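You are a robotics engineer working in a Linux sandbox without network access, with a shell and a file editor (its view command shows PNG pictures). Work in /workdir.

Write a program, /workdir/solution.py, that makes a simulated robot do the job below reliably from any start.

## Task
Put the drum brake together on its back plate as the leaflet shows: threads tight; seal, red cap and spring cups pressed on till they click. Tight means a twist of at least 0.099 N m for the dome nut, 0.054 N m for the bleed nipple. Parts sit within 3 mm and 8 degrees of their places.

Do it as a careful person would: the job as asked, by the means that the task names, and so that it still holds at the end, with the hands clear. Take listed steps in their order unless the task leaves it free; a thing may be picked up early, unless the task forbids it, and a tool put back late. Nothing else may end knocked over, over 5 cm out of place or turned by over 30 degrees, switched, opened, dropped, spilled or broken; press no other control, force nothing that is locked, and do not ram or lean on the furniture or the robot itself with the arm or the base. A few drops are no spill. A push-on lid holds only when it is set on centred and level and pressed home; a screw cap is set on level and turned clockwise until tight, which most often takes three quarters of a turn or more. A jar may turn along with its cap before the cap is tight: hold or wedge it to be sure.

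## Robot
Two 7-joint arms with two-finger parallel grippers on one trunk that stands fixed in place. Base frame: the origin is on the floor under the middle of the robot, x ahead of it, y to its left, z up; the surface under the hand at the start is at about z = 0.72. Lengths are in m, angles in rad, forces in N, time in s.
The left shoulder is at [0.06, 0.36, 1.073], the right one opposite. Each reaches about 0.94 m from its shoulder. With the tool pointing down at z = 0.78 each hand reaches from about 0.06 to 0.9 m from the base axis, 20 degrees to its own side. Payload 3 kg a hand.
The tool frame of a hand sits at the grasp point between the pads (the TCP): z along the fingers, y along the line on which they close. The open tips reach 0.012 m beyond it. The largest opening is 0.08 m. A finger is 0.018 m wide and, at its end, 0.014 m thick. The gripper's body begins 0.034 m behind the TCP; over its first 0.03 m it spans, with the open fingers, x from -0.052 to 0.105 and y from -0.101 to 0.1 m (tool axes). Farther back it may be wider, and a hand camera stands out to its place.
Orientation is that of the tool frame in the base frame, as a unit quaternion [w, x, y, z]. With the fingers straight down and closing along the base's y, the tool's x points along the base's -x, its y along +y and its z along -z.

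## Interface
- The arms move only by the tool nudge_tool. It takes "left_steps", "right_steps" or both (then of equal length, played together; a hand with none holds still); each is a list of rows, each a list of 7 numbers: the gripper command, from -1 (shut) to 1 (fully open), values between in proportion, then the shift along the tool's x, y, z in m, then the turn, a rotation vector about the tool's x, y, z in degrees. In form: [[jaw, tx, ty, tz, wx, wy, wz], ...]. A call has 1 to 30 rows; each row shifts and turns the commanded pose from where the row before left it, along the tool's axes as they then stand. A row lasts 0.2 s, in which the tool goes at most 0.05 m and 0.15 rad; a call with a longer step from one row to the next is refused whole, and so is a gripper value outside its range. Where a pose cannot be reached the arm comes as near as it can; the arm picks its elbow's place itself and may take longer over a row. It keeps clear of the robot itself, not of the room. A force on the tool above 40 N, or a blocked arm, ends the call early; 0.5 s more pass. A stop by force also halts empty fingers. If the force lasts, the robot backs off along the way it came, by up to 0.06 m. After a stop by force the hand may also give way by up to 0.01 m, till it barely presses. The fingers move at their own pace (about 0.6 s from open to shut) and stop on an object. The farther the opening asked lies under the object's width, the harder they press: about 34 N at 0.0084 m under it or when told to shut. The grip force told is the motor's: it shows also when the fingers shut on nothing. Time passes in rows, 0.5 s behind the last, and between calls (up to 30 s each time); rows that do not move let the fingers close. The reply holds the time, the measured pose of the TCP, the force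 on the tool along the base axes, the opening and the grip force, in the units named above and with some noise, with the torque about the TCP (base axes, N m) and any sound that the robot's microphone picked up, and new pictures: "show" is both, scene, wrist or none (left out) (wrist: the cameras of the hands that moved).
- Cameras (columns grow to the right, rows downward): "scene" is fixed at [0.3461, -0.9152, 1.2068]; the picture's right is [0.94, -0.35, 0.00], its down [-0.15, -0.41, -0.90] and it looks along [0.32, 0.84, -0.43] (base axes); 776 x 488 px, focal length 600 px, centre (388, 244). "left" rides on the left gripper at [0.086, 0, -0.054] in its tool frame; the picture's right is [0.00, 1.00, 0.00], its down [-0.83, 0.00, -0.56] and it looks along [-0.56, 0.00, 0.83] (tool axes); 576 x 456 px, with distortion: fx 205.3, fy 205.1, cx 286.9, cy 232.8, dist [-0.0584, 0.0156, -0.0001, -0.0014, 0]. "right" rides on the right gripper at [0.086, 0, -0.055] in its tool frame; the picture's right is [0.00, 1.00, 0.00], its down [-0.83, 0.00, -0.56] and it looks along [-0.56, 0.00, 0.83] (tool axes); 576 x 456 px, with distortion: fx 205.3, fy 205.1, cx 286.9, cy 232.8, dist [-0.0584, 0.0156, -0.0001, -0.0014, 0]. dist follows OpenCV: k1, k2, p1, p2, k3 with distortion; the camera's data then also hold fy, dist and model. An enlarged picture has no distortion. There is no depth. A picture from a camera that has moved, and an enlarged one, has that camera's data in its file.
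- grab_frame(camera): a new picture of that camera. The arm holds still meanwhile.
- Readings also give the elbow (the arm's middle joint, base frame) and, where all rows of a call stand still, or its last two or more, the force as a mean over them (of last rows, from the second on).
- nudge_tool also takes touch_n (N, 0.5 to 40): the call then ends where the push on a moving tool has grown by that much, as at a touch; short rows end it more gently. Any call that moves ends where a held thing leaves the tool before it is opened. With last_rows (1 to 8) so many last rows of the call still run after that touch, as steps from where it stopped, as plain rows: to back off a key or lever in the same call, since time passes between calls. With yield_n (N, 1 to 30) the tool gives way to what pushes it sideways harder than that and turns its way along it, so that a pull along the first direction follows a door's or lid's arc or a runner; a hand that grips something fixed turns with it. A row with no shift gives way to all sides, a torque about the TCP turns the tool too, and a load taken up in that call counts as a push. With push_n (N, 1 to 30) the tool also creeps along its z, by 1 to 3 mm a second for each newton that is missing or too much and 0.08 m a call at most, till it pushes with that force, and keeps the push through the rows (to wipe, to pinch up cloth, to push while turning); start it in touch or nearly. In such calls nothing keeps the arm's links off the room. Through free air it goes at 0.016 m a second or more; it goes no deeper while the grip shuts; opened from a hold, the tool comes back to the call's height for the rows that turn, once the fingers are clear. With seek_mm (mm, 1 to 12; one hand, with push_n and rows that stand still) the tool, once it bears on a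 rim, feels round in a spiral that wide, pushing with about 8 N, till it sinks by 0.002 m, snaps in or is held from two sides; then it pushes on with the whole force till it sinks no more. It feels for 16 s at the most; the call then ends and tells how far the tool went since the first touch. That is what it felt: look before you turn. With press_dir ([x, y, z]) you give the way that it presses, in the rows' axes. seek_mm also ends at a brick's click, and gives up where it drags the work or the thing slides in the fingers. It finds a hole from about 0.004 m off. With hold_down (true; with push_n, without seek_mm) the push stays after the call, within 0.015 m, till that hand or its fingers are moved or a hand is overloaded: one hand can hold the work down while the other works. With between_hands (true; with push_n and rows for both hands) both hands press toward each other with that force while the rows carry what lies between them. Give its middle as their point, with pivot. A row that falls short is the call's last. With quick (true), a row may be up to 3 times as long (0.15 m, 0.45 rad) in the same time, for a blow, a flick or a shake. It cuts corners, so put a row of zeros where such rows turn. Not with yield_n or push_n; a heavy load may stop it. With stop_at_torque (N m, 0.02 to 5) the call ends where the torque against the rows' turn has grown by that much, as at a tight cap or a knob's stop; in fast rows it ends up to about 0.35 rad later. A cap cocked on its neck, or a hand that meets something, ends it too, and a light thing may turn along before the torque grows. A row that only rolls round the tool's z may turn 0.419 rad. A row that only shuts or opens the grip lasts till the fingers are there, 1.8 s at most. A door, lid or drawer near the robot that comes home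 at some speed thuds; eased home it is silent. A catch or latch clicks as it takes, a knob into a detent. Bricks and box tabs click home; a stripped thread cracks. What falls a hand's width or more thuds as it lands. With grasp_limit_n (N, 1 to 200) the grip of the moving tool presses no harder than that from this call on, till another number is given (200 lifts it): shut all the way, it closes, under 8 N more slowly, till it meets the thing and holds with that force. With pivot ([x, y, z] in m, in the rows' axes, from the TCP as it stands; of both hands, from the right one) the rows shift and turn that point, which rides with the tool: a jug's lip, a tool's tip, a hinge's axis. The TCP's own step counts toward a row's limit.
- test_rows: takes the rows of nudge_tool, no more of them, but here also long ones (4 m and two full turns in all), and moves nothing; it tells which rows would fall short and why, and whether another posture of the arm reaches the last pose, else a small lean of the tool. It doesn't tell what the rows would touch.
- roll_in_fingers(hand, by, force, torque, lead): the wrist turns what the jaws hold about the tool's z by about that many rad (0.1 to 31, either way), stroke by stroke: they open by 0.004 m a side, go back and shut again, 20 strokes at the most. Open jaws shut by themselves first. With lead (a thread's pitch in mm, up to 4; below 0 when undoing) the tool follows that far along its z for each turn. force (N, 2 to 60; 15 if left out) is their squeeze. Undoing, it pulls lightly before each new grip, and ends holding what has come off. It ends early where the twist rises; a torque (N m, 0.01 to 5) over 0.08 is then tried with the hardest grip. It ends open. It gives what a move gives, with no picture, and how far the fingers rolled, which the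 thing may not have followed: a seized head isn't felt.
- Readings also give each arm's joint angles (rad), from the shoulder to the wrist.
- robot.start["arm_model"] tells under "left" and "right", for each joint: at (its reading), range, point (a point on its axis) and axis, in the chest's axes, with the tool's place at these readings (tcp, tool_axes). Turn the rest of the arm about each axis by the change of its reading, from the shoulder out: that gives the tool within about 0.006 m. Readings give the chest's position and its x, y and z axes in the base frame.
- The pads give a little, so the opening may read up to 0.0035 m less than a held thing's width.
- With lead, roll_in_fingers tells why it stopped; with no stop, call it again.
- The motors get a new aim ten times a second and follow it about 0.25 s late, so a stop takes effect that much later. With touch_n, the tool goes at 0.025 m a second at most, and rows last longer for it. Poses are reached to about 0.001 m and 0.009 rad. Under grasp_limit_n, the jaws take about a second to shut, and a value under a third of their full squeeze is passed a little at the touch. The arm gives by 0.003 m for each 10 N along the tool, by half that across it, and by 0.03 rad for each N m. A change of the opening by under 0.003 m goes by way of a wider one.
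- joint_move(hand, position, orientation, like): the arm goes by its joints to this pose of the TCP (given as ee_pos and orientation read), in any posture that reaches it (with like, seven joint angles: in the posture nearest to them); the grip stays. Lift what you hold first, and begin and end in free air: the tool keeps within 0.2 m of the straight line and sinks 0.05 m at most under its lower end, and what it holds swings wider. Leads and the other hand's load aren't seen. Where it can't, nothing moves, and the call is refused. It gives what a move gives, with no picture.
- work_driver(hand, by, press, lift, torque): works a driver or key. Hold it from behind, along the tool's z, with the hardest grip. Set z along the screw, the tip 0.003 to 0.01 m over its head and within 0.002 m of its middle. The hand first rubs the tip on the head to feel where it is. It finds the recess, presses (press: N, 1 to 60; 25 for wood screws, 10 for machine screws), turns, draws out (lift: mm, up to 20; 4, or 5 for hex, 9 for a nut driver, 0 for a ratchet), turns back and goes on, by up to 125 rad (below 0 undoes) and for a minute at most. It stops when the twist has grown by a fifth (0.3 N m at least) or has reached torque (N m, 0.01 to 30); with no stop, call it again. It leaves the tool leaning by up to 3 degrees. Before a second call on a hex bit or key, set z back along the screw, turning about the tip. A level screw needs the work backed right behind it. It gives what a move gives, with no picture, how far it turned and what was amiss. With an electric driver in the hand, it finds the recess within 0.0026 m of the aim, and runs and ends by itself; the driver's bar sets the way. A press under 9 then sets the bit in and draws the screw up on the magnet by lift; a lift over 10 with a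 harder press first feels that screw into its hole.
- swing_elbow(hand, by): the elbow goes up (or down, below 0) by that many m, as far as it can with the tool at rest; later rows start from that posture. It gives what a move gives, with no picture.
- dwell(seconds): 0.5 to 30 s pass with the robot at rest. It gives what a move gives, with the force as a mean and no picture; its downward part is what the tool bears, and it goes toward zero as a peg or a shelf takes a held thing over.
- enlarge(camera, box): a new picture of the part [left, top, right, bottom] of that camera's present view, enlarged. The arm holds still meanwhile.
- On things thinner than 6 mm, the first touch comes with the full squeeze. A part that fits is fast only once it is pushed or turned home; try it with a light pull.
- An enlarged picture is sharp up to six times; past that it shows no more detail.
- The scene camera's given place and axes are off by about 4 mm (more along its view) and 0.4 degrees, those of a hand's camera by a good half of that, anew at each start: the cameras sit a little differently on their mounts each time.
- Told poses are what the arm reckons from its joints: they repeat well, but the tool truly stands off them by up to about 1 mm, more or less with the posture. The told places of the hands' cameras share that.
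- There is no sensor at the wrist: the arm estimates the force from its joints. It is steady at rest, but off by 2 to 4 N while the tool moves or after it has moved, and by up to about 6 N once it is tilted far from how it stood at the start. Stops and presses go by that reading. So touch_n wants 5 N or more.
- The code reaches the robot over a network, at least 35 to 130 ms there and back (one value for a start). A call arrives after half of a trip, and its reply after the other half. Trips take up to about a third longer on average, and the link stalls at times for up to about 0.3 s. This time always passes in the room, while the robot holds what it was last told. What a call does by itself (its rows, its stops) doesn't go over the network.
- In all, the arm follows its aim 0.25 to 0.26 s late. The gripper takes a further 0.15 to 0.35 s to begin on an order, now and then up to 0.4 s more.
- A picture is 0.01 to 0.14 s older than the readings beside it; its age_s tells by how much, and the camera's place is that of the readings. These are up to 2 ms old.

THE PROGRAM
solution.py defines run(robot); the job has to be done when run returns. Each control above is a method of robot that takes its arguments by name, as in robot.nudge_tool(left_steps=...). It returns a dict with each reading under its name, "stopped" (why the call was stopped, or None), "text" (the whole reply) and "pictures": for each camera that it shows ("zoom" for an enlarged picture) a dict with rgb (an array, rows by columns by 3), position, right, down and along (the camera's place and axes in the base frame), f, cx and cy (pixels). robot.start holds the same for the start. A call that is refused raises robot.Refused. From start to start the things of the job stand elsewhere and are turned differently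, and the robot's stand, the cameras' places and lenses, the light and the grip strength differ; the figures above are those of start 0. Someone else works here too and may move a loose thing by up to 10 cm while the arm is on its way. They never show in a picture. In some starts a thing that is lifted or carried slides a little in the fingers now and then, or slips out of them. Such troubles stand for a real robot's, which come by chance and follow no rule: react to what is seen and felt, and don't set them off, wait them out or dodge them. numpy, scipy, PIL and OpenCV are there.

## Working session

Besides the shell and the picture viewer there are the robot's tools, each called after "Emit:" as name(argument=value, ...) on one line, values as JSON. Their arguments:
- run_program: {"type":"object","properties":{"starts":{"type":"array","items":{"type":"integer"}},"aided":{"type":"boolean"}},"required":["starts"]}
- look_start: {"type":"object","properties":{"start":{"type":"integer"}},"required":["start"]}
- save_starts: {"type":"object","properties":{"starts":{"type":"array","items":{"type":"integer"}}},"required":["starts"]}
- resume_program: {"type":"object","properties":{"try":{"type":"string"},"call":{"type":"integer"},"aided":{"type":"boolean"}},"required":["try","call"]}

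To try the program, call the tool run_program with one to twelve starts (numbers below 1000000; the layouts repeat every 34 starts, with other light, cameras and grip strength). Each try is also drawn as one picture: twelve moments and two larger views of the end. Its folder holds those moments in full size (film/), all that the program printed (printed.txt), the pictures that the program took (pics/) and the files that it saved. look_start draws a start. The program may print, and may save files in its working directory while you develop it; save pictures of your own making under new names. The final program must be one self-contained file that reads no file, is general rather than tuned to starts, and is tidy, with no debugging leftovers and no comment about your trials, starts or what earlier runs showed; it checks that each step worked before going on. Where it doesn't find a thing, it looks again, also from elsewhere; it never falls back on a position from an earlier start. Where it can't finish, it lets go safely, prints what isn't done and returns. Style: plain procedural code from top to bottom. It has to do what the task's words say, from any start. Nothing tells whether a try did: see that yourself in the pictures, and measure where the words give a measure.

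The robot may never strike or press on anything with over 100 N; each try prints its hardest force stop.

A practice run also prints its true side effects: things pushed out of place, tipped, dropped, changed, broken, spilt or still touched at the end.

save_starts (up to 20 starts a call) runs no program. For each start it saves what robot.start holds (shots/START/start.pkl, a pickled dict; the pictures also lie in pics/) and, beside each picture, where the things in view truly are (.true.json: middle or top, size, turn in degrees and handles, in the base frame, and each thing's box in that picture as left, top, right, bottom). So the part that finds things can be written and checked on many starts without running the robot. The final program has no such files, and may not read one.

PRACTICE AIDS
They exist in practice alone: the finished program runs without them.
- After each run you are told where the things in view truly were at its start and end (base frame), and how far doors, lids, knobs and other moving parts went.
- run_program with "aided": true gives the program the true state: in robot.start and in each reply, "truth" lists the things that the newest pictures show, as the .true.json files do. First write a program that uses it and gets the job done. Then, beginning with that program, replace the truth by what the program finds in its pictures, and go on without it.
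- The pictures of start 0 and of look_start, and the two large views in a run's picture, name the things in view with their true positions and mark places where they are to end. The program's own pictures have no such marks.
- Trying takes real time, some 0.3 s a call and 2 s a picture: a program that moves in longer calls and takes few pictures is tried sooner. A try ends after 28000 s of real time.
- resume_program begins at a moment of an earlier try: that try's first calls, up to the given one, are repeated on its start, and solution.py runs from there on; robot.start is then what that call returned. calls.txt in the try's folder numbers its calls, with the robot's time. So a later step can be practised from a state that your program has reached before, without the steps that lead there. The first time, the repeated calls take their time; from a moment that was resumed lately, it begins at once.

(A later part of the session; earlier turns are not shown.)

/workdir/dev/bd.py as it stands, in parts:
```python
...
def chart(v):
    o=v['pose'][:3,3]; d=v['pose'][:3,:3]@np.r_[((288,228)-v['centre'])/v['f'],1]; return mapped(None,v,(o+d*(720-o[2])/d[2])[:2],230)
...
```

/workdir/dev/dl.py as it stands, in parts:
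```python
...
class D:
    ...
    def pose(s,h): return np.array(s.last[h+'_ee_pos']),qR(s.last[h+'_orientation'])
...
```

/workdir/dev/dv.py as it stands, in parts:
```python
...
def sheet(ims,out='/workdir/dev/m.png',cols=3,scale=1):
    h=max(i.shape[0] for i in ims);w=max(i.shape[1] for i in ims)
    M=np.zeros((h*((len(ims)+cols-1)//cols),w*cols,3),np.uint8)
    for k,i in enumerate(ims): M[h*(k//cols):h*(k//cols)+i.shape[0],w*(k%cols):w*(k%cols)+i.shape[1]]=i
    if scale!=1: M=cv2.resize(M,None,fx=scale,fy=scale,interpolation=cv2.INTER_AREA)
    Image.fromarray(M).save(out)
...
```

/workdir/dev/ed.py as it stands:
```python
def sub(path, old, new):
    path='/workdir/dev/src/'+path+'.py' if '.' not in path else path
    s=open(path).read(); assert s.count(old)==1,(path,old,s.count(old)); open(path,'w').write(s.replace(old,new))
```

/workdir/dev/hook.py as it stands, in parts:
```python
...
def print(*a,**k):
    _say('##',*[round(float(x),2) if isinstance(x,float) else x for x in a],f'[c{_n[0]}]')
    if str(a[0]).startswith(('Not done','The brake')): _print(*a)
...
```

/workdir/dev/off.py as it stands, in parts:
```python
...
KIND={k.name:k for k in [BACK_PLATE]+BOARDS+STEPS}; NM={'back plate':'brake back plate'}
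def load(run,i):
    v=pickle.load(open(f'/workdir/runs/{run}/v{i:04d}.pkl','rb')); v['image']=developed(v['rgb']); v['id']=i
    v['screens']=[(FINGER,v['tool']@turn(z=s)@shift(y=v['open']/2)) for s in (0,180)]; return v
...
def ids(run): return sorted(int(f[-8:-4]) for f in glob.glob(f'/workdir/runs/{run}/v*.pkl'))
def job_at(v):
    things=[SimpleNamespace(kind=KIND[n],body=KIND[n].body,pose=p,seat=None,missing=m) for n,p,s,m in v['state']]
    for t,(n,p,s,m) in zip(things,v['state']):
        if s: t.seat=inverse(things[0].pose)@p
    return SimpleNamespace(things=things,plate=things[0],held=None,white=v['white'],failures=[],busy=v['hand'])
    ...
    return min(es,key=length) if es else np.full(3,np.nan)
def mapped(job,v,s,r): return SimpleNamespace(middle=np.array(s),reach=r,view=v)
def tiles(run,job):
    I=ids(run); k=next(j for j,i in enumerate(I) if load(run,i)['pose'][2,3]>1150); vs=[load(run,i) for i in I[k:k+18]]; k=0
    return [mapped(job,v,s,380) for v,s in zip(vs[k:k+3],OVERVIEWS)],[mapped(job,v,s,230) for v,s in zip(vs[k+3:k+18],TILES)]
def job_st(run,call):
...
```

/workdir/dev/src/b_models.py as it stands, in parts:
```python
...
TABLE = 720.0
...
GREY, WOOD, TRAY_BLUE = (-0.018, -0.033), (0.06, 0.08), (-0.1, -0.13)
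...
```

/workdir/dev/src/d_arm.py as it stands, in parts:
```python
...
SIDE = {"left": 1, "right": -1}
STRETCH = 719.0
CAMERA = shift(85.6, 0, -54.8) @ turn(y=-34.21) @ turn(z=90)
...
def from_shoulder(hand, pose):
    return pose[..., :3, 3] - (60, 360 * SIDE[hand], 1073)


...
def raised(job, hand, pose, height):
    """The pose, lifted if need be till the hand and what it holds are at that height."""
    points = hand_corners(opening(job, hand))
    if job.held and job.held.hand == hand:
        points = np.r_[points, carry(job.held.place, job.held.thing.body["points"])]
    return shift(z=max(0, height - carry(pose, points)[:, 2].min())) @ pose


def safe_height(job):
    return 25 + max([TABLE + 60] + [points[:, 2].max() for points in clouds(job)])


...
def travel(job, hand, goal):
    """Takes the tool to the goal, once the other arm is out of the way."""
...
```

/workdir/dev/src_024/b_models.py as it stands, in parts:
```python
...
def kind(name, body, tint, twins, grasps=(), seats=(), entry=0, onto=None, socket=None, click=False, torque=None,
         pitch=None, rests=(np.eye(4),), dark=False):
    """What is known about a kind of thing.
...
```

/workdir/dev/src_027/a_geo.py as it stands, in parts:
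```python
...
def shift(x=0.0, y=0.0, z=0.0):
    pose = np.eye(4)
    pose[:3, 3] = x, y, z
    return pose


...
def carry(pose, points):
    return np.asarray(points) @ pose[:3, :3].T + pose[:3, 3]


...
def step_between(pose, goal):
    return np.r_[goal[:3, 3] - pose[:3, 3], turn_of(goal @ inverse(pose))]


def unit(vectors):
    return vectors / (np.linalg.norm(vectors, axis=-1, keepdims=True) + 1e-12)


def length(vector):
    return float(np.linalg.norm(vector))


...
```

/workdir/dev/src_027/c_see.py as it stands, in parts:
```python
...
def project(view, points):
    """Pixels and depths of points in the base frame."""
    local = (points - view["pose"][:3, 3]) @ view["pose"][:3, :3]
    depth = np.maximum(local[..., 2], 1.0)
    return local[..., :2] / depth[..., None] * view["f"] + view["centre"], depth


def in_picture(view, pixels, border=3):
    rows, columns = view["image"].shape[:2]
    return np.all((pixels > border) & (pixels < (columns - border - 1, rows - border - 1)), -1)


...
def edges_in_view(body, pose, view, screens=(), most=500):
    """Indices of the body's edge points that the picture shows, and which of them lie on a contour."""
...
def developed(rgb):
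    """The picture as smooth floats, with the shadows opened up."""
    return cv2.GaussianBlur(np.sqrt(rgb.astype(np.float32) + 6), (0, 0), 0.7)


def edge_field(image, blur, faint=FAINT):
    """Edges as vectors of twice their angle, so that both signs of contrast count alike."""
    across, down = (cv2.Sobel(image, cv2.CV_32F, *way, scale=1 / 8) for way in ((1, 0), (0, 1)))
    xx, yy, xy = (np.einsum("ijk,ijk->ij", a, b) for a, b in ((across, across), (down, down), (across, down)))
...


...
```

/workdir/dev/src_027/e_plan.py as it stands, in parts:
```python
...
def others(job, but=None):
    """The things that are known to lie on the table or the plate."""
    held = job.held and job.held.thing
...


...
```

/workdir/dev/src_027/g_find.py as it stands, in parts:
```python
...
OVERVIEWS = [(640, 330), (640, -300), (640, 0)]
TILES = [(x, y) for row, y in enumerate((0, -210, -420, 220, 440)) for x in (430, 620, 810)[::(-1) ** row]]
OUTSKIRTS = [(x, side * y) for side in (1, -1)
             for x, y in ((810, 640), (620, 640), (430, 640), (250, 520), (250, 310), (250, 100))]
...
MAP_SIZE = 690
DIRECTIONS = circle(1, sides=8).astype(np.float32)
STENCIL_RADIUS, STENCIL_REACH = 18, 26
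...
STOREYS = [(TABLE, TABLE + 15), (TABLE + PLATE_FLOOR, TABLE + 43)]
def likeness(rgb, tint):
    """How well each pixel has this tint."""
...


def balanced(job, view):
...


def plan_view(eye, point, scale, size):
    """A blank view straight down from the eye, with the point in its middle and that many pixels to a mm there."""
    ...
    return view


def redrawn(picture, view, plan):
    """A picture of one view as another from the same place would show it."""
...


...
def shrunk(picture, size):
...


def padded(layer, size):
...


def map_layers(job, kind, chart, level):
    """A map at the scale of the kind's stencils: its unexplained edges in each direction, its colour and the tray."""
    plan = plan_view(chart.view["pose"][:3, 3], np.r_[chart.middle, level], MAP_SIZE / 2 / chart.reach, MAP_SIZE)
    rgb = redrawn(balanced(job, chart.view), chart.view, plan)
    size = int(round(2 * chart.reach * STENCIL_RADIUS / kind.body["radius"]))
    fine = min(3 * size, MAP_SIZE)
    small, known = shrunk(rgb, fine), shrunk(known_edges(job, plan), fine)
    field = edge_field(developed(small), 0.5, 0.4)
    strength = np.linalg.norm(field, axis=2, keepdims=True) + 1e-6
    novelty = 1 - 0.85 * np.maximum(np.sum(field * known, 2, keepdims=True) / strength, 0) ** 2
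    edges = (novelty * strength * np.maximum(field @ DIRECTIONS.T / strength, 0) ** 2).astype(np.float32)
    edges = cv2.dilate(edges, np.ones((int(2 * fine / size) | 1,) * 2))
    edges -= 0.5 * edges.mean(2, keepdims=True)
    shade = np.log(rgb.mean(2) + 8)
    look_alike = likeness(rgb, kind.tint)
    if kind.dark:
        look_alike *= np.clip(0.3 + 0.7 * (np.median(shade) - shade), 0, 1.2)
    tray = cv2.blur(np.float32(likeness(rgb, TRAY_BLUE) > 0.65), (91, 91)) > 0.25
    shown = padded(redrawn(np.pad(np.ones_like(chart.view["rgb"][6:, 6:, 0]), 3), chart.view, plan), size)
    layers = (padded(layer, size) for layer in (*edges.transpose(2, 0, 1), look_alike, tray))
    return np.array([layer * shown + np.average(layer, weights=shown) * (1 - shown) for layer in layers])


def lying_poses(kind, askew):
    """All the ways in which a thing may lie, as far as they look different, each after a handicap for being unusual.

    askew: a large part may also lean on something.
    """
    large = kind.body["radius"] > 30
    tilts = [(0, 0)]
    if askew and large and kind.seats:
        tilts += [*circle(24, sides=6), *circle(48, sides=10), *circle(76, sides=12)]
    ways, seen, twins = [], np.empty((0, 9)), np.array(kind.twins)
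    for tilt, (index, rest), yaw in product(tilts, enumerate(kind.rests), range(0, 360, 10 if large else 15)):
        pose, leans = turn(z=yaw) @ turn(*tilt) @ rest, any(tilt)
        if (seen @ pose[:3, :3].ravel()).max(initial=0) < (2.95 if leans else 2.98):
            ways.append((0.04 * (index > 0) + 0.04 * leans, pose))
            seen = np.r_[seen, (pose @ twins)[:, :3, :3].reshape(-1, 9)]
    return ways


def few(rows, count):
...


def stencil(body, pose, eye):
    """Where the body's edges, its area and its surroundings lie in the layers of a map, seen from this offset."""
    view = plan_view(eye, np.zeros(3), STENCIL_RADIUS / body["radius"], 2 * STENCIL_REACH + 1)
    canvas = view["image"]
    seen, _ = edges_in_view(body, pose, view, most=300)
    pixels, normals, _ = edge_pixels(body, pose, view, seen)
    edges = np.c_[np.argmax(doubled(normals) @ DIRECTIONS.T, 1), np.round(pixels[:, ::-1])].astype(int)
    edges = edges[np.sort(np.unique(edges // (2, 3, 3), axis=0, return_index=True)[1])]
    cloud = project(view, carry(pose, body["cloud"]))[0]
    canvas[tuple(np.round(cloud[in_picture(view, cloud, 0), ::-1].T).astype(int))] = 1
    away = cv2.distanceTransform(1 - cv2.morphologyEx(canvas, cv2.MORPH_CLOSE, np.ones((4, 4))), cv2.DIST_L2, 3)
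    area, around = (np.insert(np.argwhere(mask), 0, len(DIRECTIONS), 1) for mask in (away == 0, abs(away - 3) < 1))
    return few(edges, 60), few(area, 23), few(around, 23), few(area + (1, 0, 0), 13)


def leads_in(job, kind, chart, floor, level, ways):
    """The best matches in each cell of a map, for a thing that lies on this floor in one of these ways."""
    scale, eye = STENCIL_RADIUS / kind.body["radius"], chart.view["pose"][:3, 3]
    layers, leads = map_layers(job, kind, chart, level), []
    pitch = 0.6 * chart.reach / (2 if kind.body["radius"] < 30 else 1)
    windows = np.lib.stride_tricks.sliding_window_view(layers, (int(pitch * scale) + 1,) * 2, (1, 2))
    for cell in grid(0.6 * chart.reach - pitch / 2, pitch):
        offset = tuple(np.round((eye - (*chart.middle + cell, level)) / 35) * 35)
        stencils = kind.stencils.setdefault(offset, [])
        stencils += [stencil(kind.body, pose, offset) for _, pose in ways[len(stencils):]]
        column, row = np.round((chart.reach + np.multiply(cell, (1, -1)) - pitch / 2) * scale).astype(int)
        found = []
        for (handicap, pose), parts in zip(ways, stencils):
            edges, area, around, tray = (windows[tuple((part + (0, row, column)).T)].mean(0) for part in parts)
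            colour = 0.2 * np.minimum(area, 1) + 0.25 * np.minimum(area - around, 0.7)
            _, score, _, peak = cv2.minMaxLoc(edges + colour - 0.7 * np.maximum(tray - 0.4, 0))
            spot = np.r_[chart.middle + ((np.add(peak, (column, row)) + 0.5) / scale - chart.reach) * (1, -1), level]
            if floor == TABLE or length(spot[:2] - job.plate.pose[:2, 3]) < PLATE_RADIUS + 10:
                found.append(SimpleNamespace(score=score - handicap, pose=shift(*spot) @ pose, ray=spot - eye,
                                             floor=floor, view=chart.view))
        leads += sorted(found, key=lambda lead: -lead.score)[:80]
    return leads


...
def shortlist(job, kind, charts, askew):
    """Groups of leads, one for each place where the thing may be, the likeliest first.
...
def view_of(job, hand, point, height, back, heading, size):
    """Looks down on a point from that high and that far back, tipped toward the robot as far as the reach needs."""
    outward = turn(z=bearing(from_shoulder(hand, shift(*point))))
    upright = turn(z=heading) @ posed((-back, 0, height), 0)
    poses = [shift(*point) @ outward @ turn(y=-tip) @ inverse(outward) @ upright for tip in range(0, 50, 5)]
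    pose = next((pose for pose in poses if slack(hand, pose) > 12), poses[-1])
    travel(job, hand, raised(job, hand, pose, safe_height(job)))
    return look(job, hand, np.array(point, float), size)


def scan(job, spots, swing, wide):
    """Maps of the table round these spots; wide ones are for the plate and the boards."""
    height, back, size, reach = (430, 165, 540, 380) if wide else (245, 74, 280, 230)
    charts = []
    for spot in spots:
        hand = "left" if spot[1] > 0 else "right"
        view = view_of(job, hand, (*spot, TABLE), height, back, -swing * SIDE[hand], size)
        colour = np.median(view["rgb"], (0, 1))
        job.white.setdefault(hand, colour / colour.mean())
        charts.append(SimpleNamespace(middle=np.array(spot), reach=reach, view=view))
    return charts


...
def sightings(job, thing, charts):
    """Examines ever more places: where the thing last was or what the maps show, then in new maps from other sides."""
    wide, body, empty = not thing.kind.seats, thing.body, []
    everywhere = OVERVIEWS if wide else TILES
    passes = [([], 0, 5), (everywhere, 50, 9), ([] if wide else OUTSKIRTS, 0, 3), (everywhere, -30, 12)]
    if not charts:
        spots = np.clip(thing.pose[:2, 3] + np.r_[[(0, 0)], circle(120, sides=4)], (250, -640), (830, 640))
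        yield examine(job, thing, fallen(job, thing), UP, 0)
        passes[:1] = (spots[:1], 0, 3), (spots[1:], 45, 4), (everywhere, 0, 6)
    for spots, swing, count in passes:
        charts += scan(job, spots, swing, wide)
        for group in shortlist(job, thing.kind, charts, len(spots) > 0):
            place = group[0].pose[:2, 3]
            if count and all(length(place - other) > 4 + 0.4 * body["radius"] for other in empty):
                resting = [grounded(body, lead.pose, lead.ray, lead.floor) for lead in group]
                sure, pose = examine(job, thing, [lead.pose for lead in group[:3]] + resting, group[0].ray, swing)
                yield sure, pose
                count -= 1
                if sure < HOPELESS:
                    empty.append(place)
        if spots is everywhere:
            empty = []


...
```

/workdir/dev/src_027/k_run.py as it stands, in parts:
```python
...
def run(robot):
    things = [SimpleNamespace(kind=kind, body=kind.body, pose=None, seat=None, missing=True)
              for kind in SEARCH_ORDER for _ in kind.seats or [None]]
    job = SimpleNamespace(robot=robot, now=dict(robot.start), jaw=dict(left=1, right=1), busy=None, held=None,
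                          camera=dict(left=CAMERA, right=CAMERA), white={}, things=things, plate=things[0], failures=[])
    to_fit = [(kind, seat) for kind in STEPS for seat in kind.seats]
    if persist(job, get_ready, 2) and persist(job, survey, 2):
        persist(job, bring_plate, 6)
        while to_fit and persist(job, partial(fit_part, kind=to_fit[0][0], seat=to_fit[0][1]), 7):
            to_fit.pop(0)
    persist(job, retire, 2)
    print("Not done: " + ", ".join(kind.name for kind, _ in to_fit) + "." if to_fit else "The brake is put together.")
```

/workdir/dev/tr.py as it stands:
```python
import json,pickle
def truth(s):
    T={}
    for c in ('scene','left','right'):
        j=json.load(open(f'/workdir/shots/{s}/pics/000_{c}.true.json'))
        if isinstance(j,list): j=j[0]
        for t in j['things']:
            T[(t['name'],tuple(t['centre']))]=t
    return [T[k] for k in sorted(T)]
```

View /workdir/dev/m.png

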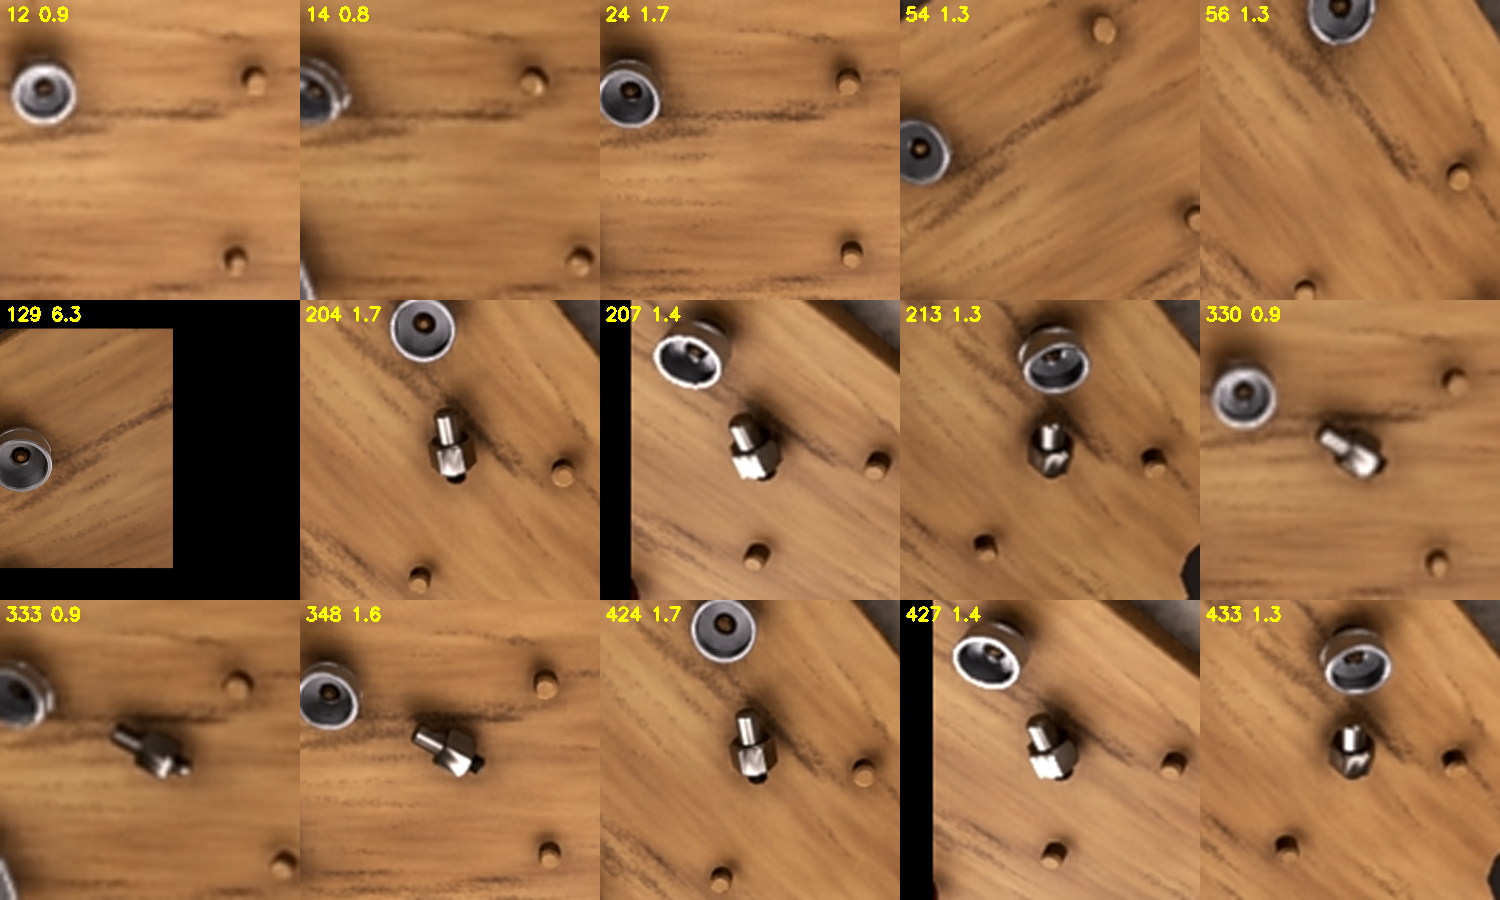

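```bash
cd /workdir/dev; cat > t59.py <<'E'
from off import *
run='029_start52'; P=np.array([615,-248,735.]); k=KIND['bleed nipple']
v0=load(run,348); job=job_at(v0)
ov=[i for i in ids(run) if 333<i<374]; print(ov)
charts=[mapped(job,load(run,i),s,230) for i,s in zip(ov,TILES)]
ways=lying_poses(k,True)
for c in charts:
    if length(c.middle-P[:2])<200:
        L=sorted(leads_in(job,k,c,*STOREYS[0],ways),key=lambda l:-l.score)
        print(c.middle,c.view['id'],[(round(l.score,2),l.pose[:2,3].round()) for l in L[:1]],[(round(l.score,2),l.pose[:2,3].round(),l.pose[2,:3].round(1)) for l in L if length(l.pose[:2,3]-P[:2])<12][:3])
t=time.time(); gs=shortlist(job,k,charts,False); print(time.time()-t)
for g in gs[:40]: print(round(g[0].score,2),g[0].pose[:3,3].round(),'<<<' if length(g[0].pose[:2,3]-P[:2])<15 else '',end=' | ')
c=charts[4]; lay=map_layers(job,k,c,735); print(lay.shape)
ims=[cv2.cvtColor(np.uint8(np.clip(x,0,1)*255),cv2.COLOR_GRAY2RGB) for x in (lay[:8].max(0),lay[8])]
sheet([cv2.resize(i,(750,750)) for i in ims],cols=2)
E
python3 t59.py
```

```text
[336, 339, 342, 345, 348, 351, 354, 357, 360, 364, 366, 368, 370, 372]
[ 810 -210] 345 [(0.3, array([ 733., -118.]))] []
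[ 620 -210] 348 [(0.43, array([ 520., -324.]))] [(0.28, array([ 615., -244.]), array([0., 0., 1.])), (0.28, array([ 614., -248.]), array([0., 1., 0.])), (0.28, array([ 615., -244.]), array([0., 0., 1.]))]
[ 430 -210] 351 [(0.44, array([ 530., -322.]))] []
[ 620 -420] 357 [(0.42, array([ 520., -309.]))] []
27.044590711593628
0.89 [685. 127. 738.]  | 0.89 [ 522. -326.  730.]  | 0.84 [ 522. -308.  736.]  | 0.84 [ 550. -319.  725.]  | 0.83 [589. -17. 738.]  | 0.8 [940. 262. 731.]  | 0.79 [551. -34. 737.]  | 0.79 [319. 374. 714.]  | 0.78 [738. 101. 727.]  | 0.78 [ 527. -319.  740.]  | 0.78 [634.  96. 742.]  | 0.78 [532.  19. 728.]  | 0.77 [ 513. -303.  732.]  | 0.75 [ 720. -554.  741.]  | 0.75 [729. 100. 733.]  | 0.75 [ 334. -523.  731.]  | 0.75 [515. 118. 728.]  | 0.75 [529.  42. 728.]  | 0.74 [ 513. -556.  738.]  | 0.73 [645.  34. 732.]  | 0.72 [ 510. -342.  736.]  | 0.71 [ 530. -310.  739.]  | 0.71 [ 493. -319.  738.]  | 0.71 [ 502. -556.  732.]  | 0.7 [920. 279. 730.]  | 0.7 [532.  13. 737.]  | 0.69 [ 499. -331.  729.]  | 0.68 [626.  96. 730.]  | 0.67 [468.  93. 731.]  | 0.67 [924. 272. 738.]  | 0.67 [861. 354. 731.]  | 0.67 [889. 315. 731.]  | 0.66 [ 600. -112.  735.]  | 0.65 [ 389. -104.  729.]  | 0.62 [617.  84. 736.]  | 0.62 [525.  31. 730.]  | 0.61 [488. 120. 737.]  | 0.61 [615. 112. 723.]  | 0.6 [446.  42. 736.]  | 0.58 [451.  28. 729.]  | (10, 756, 756)
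```

View /workdir/dev/m.png

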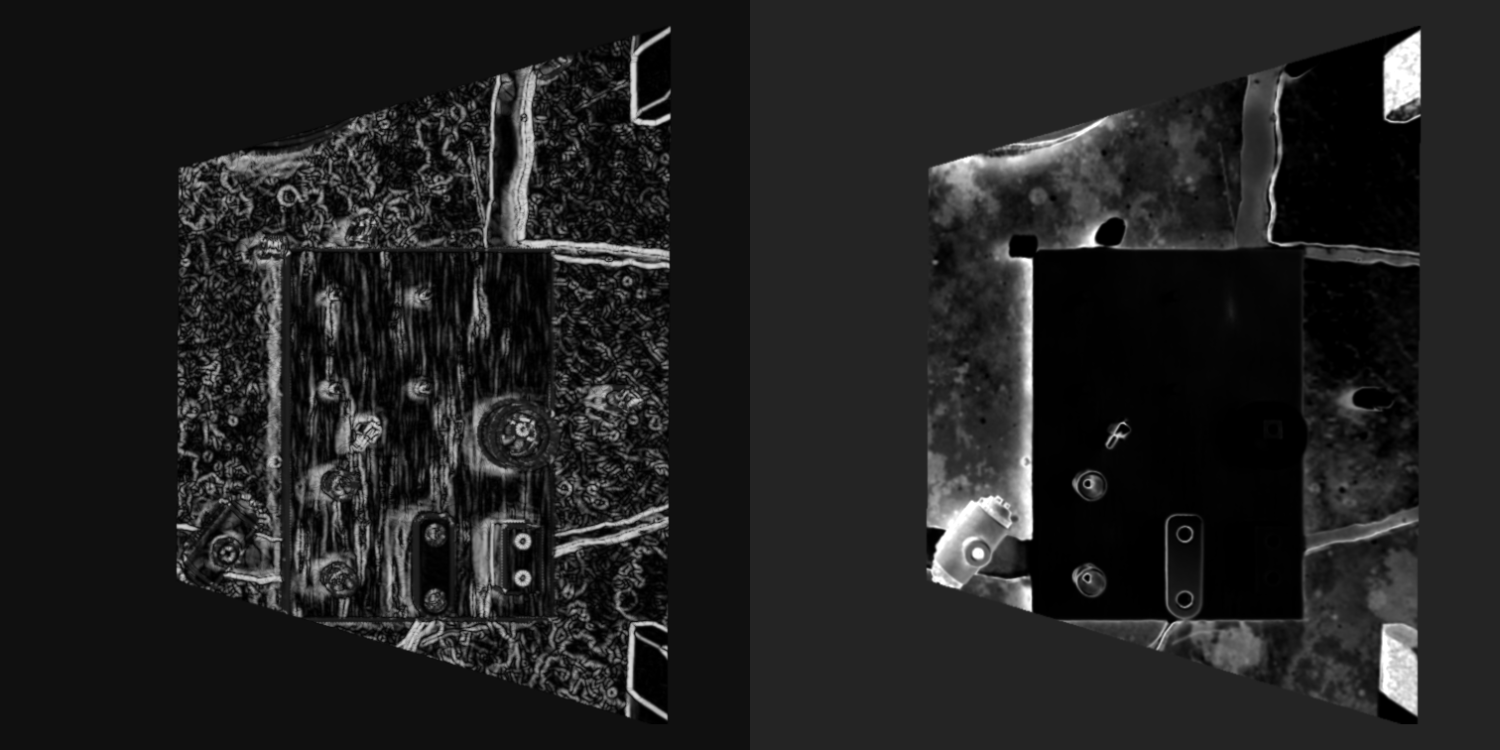

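```bash
cd /workdir/dev; cat surv.py; ls ../runs | tr '\n' ' '; du -sh ../runs; cat tr.py
```

```text
# ======== survey only, examining more than needed
import itertools as _it
def find(job,thing,charts):
    surest,pose=0,None
    n=1 if thing is job.plate else 2 if not thing.kind.seats or thing.body['radius']>30 else 3
    for k,(sure,place) in enumerate(sightings(job,thing,charts)):
        if sure>surest: surest,pose=sure,place
        if k+1>=n and surest>LIKELY or k>=2: break
    if surest>0.3:
        thing.pose,thing.missing=settled(thing.kind,pose),False
        _say('#> found',thing.kind.name,thing.pose[:3,3].round(1),'up',thing.pose[2,:3],f'{surest:.2f}',f'[c{_n[0]}]')
        _dump(name=thing.kind.name,ids=[],pose=thing.pose,met=surest,by='find',call=_n[0])
    else: _say('#> NOT found',thing.kind.name)
def bring_plate(job): pass
def fit_part(job,kind,seat): pass
002_start0 003_start0 004_start0 005_start0 006_start0 007_start0 008_start0 009_start0 010_start0 010_start11 010_start14 010_start17 010_start18 010_start19 010_start3 010_start6 011_start0 012_start0 013_start0 014_start0 015_start0 016_start0 017_start0 017_start14 017_start17 017_start4 018_start0 018_start14 018_start17 018_start18 018_start19 018_start2 018_start3 018_start4 018_start6 018_start7 019_start2 019_start3 019_start6 019_start7 020_start1 020_start14 020_start17 020_start18 020_start2 020_start4 020_start5 020_start7 021_start0 021_start14 021_start5 021_start7 022_start35 022_start36 022_start37 022_start40 022_start43 022_start44 022_start45 022_start46 022_start48 022_start51 022_start52 022_start53 023_start102 023_start106 023_start110 023_start37 023_start40 023_start45 023_start46 023_start52 023_start53 024_start102 024_start106 024_start110 024_start37 024_start40 024_start45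 024_start46 024_start52 024_start53 025_start52 026_start52 027_start102 027_start106 027_start110 027_start37 027_start46 027_start47 027_start49 027_start50 027_start52 028_start52 029_start47 029_start52 11G	../runs
import json,pickle
def truth(s):
    T={}
    for c in ('scene','left','right'):
        j=json.load(open(f'/workdir/shots/{s}/pics/000_{c}.true.json'))
        if isinstance(j,list): j=j[0]
        for t in j['things']:
            T[(t['name'],tuple(t['centre']))]=t
    return [T[k] for k in sorted(T)]
```

```bash
cd /workdir/dev; python3 - <<'E'
from ed import sub
sub('g_find','''def known_edges(job, plan):''','''def silhouette(view, points):
    """The pixels of a view that are covered by a body with these points on it."""
    canvas, pixels = np.zeros_like(view["image"]), project(view, points)[0]
    canvas[tuple(np.round(pixels[in_picture(view, pixels, 0), ::-1].T).astype(int))] = 1
    return cv2.morphologyEx(canvas, cv2.MORPH_CLOSE, np.ones((4, 4)))


def known_edges(job, plan):''')
sub('g_find','''    canvas = view["image"]
    seen, _ = edges_in_view(body, pose, view, most=300)''','''    seen, _ = edges_in_view(body, pose, view, most=300)''')
sub('g_find','''    cloud = project(view, carry(pose, body["cloud"]))[0]
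    canvas[tuple(np.round(cloud[in_picture(view, cloud, 0), ::-1].T).astype(int))] = 1
    away = cv2.distanceTransform(1 - cv2.morphologyEx(canvas, cv2.MORPH_CLOSE, np.ones((4, 4))), cv2.DIST_L2, 3)
''','''    away = cv2.distanceTransform(1 - silhouette(view, carry(pose, body["cloud"])), cv2.DIST_L2, 3)
''')
E
grep -n "cloud" src/a_geo.py; cat > t60.py <<'E'
from off import *
from dv import sheet
run='029_start52'; job=job_at(load(run,348))
_,first=tiles(run,job); ov=[i for i in ids(run) if 333<i<375]; ims=[]
for c,i in list(zip(first,ov))[1:6:3]+list(zip(first,ov))[10:11]:
    v=load(run,i); plan=plan_view(v['pose'][:3,3],np.r_[c.middle,735],1.5,690)
    print(step_between(v['pose'],c.view['pose']))
    a,b=(redrawn(balanced(job,x),x,plan) for x in (v,c.view))
    d=np.abs(developed(a)-developed(b)).max(2); d=cv2.GaussianBlur(d,(0,0),2)
    print(np.percentile(d,[50,90,99,100]))
    sil=cv2.dilate(silhouette(plan,np.concatenate([carry(t.pose,t.body['cloud']) for t in others(job) if t.kind.grasps])),np.ones((7,7)))
    ims+=[a,cv2.cvtColor(np.uint8(np.clip(d/2,0,1)*255),cv2.COLOR_GRAY2RGB),cv2.cvtColor(sil*255,cv2.COLOR_GRAY2RGB)]
sheet(ims,cols=3,scale=.6)
E
python3 t60.py
```

```text
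158:    body["cloud"] = skin[np.unique(np.round(skin / max(1.5, 2 * pitch)), axis=0, return_index=True)[1]]
[ 0.45 -0.01  0.22 -0.23  0.34  0.23]
[0.31 1.31 4.6  9.09]
[ 0.09 -1.87 -0.07  0.23 -0.12  0.23]
[0.34 0.95 3.43 9.53]
[-0.07 -0.72  0.83  0.23  0.34  0.  ]
[0.3  1.1  2.93 7.39]
```

View /workdir/dev/m.png

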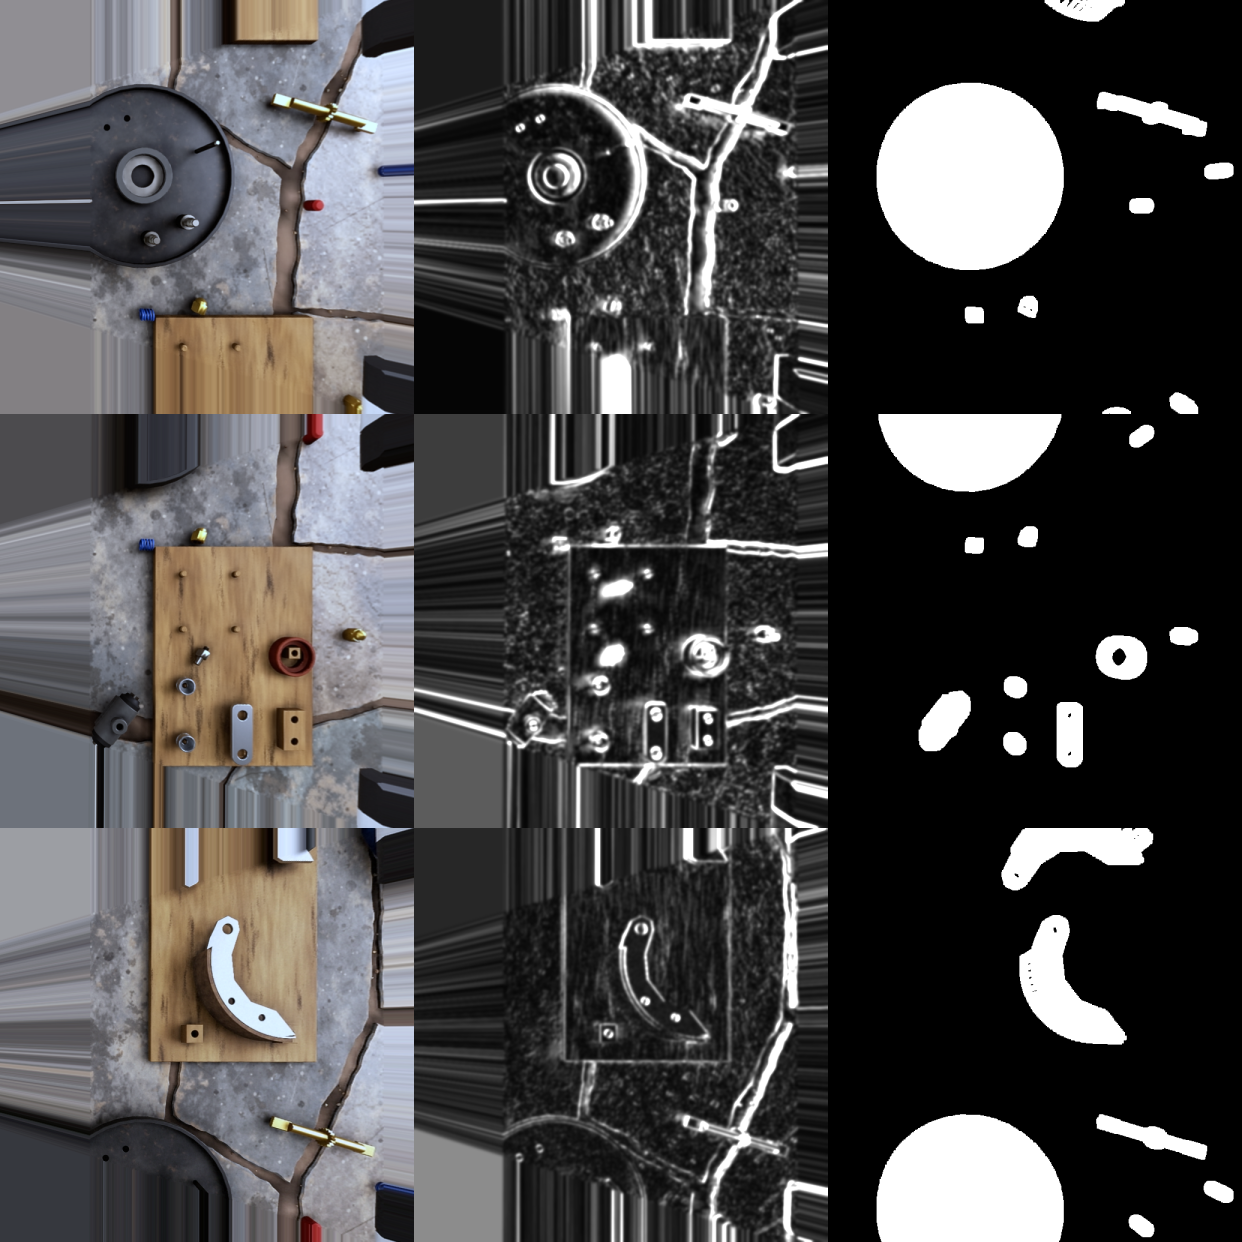

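```bash
cd /workdir/dev; cp -r src src_029; python3 - <<'E'
from ed import sub
s=open('src/g_find.py').read()
a=s.index('def map_layers('); b=s.index('def lying_poses(')
s=s[:a]+'''def mapped(job, chart, view, level):
    """The view straight down on a chart's area at this level, and a picture as it shows there."""
    plan = plan_view(view["pose"][:3, 3], np.r_[chart.middle, level], MAP_SIZE / 2 / chart.reach, MAP_SIZE)
    return plan, redrawn(balanced(job, view), view, plan)


def changes(rgb, earlier):
    """How clearly each pixel differs from all those near it in an earlier map."""
    new, old, near = developed(rgb), developed(earlier), np.ones((5, 5))
    return np.clip(np.maximum(new - cv2.dilate(old, near), cv2.erode(old, near) - new).max(2) - 0.4, 0, 1)


def map_layers(job, kind, chart, floor, level):
    """A map at the scale of the kind's stencils: unexplained edges in each direction, colour, the tray and changes."""
    plan, rgb = mapped(job, chart, chart.view, level)
    size = int(round(2 * chart.reach * STENCIL_RADIUS / kind.body["radius"]))
    fine = min(3 * size, MAP_SIZE)
    small, known = shrunk(rgb, fine), shrunk(known_edges(job, plan), fine)
    field = edge_field(developed(small), 0.5, 0.4)
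    strength = np.linalg.norm(field, axis=2, keepdims=True) + 1e-6
    novelty = 1 - 0.85 * np.maximum(np.sum(field * known, 2, keepdims=True) / strength, 0) ** 2
    edges = (novelty * strength * np.maximum(field @ DIRECTIONS.T / strength, 0) ** 2).astype(np.float32)
    edges = cv2.dilate(edges, np.ones((int(2 * fine / size) | 1,) * 2))
    edges -= 0.5 * edges.mean(2, keepdims=True)
    parts = [carry(thing.pose, thing.body["cloud"]) for thing in others(job) if thing.kind.grasps]
    free = 1 - cv2.dilate(silhouette(plan, np.concatenate([np.empty((0, 3)), *parts])), np.ones((7, 7)))
    shade = np.log(rgb.mean(2) + 8)
    look_alike = likeness(rgb, kind.tint)
    if kind.dark:
        look_alike *= np.clip(0.3 + 0.7 * (np.median(shade) - shade), 0, 1.2) * (free if floor == TABLE else 1)
    tray = cv2.blur(np.float32(likeness(rgb, TRAY_BLUE) > 0.65), (91, 91)) > 0.25
    changed = changes(rgb, mapped(job, chart, chart.earlier, level)[1]) * free
    shown = padded(redrawn(np.pad(np.ones_like(chart.view["rgb"][6:, 6:, 0]), 3), chart.view, plan), size)
    layers = (padded(layer, size) for layer in (*edges.transpose(2, 0, 1), look_alike, tray, changed))
    return np.array([layer * shown + np.average(layer, weights=shown) * (1 - shown) for layer in layers])


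'''+s[b:]
open('src/g_find.py','w').write(s)
sub('g_find','''few(area + (1, 0, 0), 13)
''','''*(few(area + (layer, 0, 0), 13) for layer in (1, 2))
''')
sub('g_find','map_layers(job, kind, chart, level), []','map_layers(job, kind, chart, floor, level), []')
sub('g_find','''            edges, area, around, tray = (windows[tuple((part + (0, row, column)).T)].mean(0) for part in parts)
''','''            edges, area, around, tray, new = (windows[tuple((part + (0, row, column)).T)].mean(0) for part in parts)
''')
sub('g_find','''cv2.minMaxLoc(edges + colour - 0.7 * np.maximum(tray - 0.4, 0))''','''cv2.minMaxLoc((edges + colour) * (1 + 1.5 * new) - 0.7 * np.maximum(tray - 0.4, 0))''')
sub('g_find','''        charts.append(SimpleNamespace(middle=np.array(spot), reach=reach, view=view))
''','''        earlier = job.first_views.setdefault((*spot, swing), view)
        charts.append(SimpleNamespace(middle=np.array(spot), reach=reach, view=view, earlier=earlier))
''')
sub('g_find','''    passes = [([], 0, 5), (everywhere, 50, 9), ([] if wide else OUTSKIRTS, 0, 3), (everywhere, -30, 12)]
''','''    passes = [([], 0, 5), (everywhere, 0, 6), (everywhere, 50, 9), ([] if wide else OUTSKIRTS, 0, 3),
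              (everywhere, -30, 12)]
''')
sub('g_find','''(spots[1:], 45, 4), (everywhere, 0, 6)
''','''(spots[1:], 45, 4)
''')
sub('g_find','''    travel(job, hand, raised(job, hand, pose, safe_height(job)))
''','''    away = from_shoulder(hand, pose)[:2]
    pose = shift(*unit(away) * max(FOLDED - length(away), 0)) @ pose
    travel(job, hand, raised(job, hand, pose, safe_height(job)))
''')
sub('d_arm','STRETCH = 719.0','STRETCH, FOLDED = 719.0, 280.0')
sub('k_run','''                          camera=dict(left=CAMERA, right=CAMERA), white={}, things=things, plate=things[0], failures=[])''','''                          camera=dict(left=CAMERA, right=CAMERA), white={}, first_views={}, things=things,
                          plate=things[0], failures=[])''')
sub('off.py','def mapped(job,v,s,r): return SimpleNamespace(middle=np.array(s),reach=r,view=v)','def mkchart(job,v,s,r,e=None): return SimpleNamespace(middle=np.array(s),reach=r,view=v,earlier=e or v)')
sub('off.py','return [mapped(job,v,s,380) for v,s in zip(vs[k:k+3],OVERVIEWS)],[mapped(job,v,s,230)','return [mkchart(job,v,s,380) for v,s in zip(vs[k:k+3],OVERVIEWS)],[mkchart(job,v,s,230)')
E
cat > t59.py <<'E'
from off import *
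run='029_start52'; P=np.array([615,-248,735.]); k=KIND['bleed nipple']
v0=load(run,348); job=job_at(v0)
ov=[i for i in ids(run) if 333<i<375]; _,first=tiles(run,job)
charts=[mkchart(job,load(run,i),s,230,c.view) for i,s,c in zip(ov,TILES,first)]
for ch,askew in ((first,False),(charts+first,True),([mkchart(job,c.view,c.middle,230) for c in charts],False)):
    t=time.time(); gs=shortlist(job,k,ch,askew); print(time.time()-t)
    for n,g in enumerate(gs):
        hit=length(g[0].pose[:2,3]-P[:2])<15
        if n<6 or hit: print(n,round(g[0].score,2),g[0].pose[:3,3].round(),'<<<' if hit else '',end=' | ')
    print()
ims=[]
for c in charts[1],charts[4],charts[10]:
    lay=map_layers(job,k,c,TABLE,735)
    ims+=[cv2.resize(cv2.cvtColor(np.uint8(np.clip(x,0,1)*255),cv2.COLOR_GRAY2RGB),(450,450)) for x in (lay[8],lay[10])]
sheet(ims,cols=3)
E
python3 t59.py
```

```text
24.950722694396973
0 1.16 [ 623. -174.  735.]  | 1 0.92 [685. 126. 737.]  | 2 0.88 [948. 260. 729.]  | 3 0.88 [635.  95. 741.]  | 4 0.86 [830. 401. 737.]  | 5 0.81 [733. 100. 729.]  | 
66.51255822181702
0 1.3 [ 617. -250.  728.] <<< | 1 1.16 [ 623. -174.  735.]  | 2 0.92 [685. 126. 737.]  | 3 0.91 [566. -15. 760.]  | 4 0.89 [581. -17. 755.]  | 5 0.88 [948. 260. 729.]  | 
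26.239189386367798
0 0.91 [685. 127. 738.]  | 1 0.81 [836. 396. 724.]  | 2 0.8 [849. 373. 730.]  | 3 0.8 [940. 262. 731.]  | 4 0.8 [634.  96. 742.]  | 5 0.79 [319. 374. 714.]  | 
```

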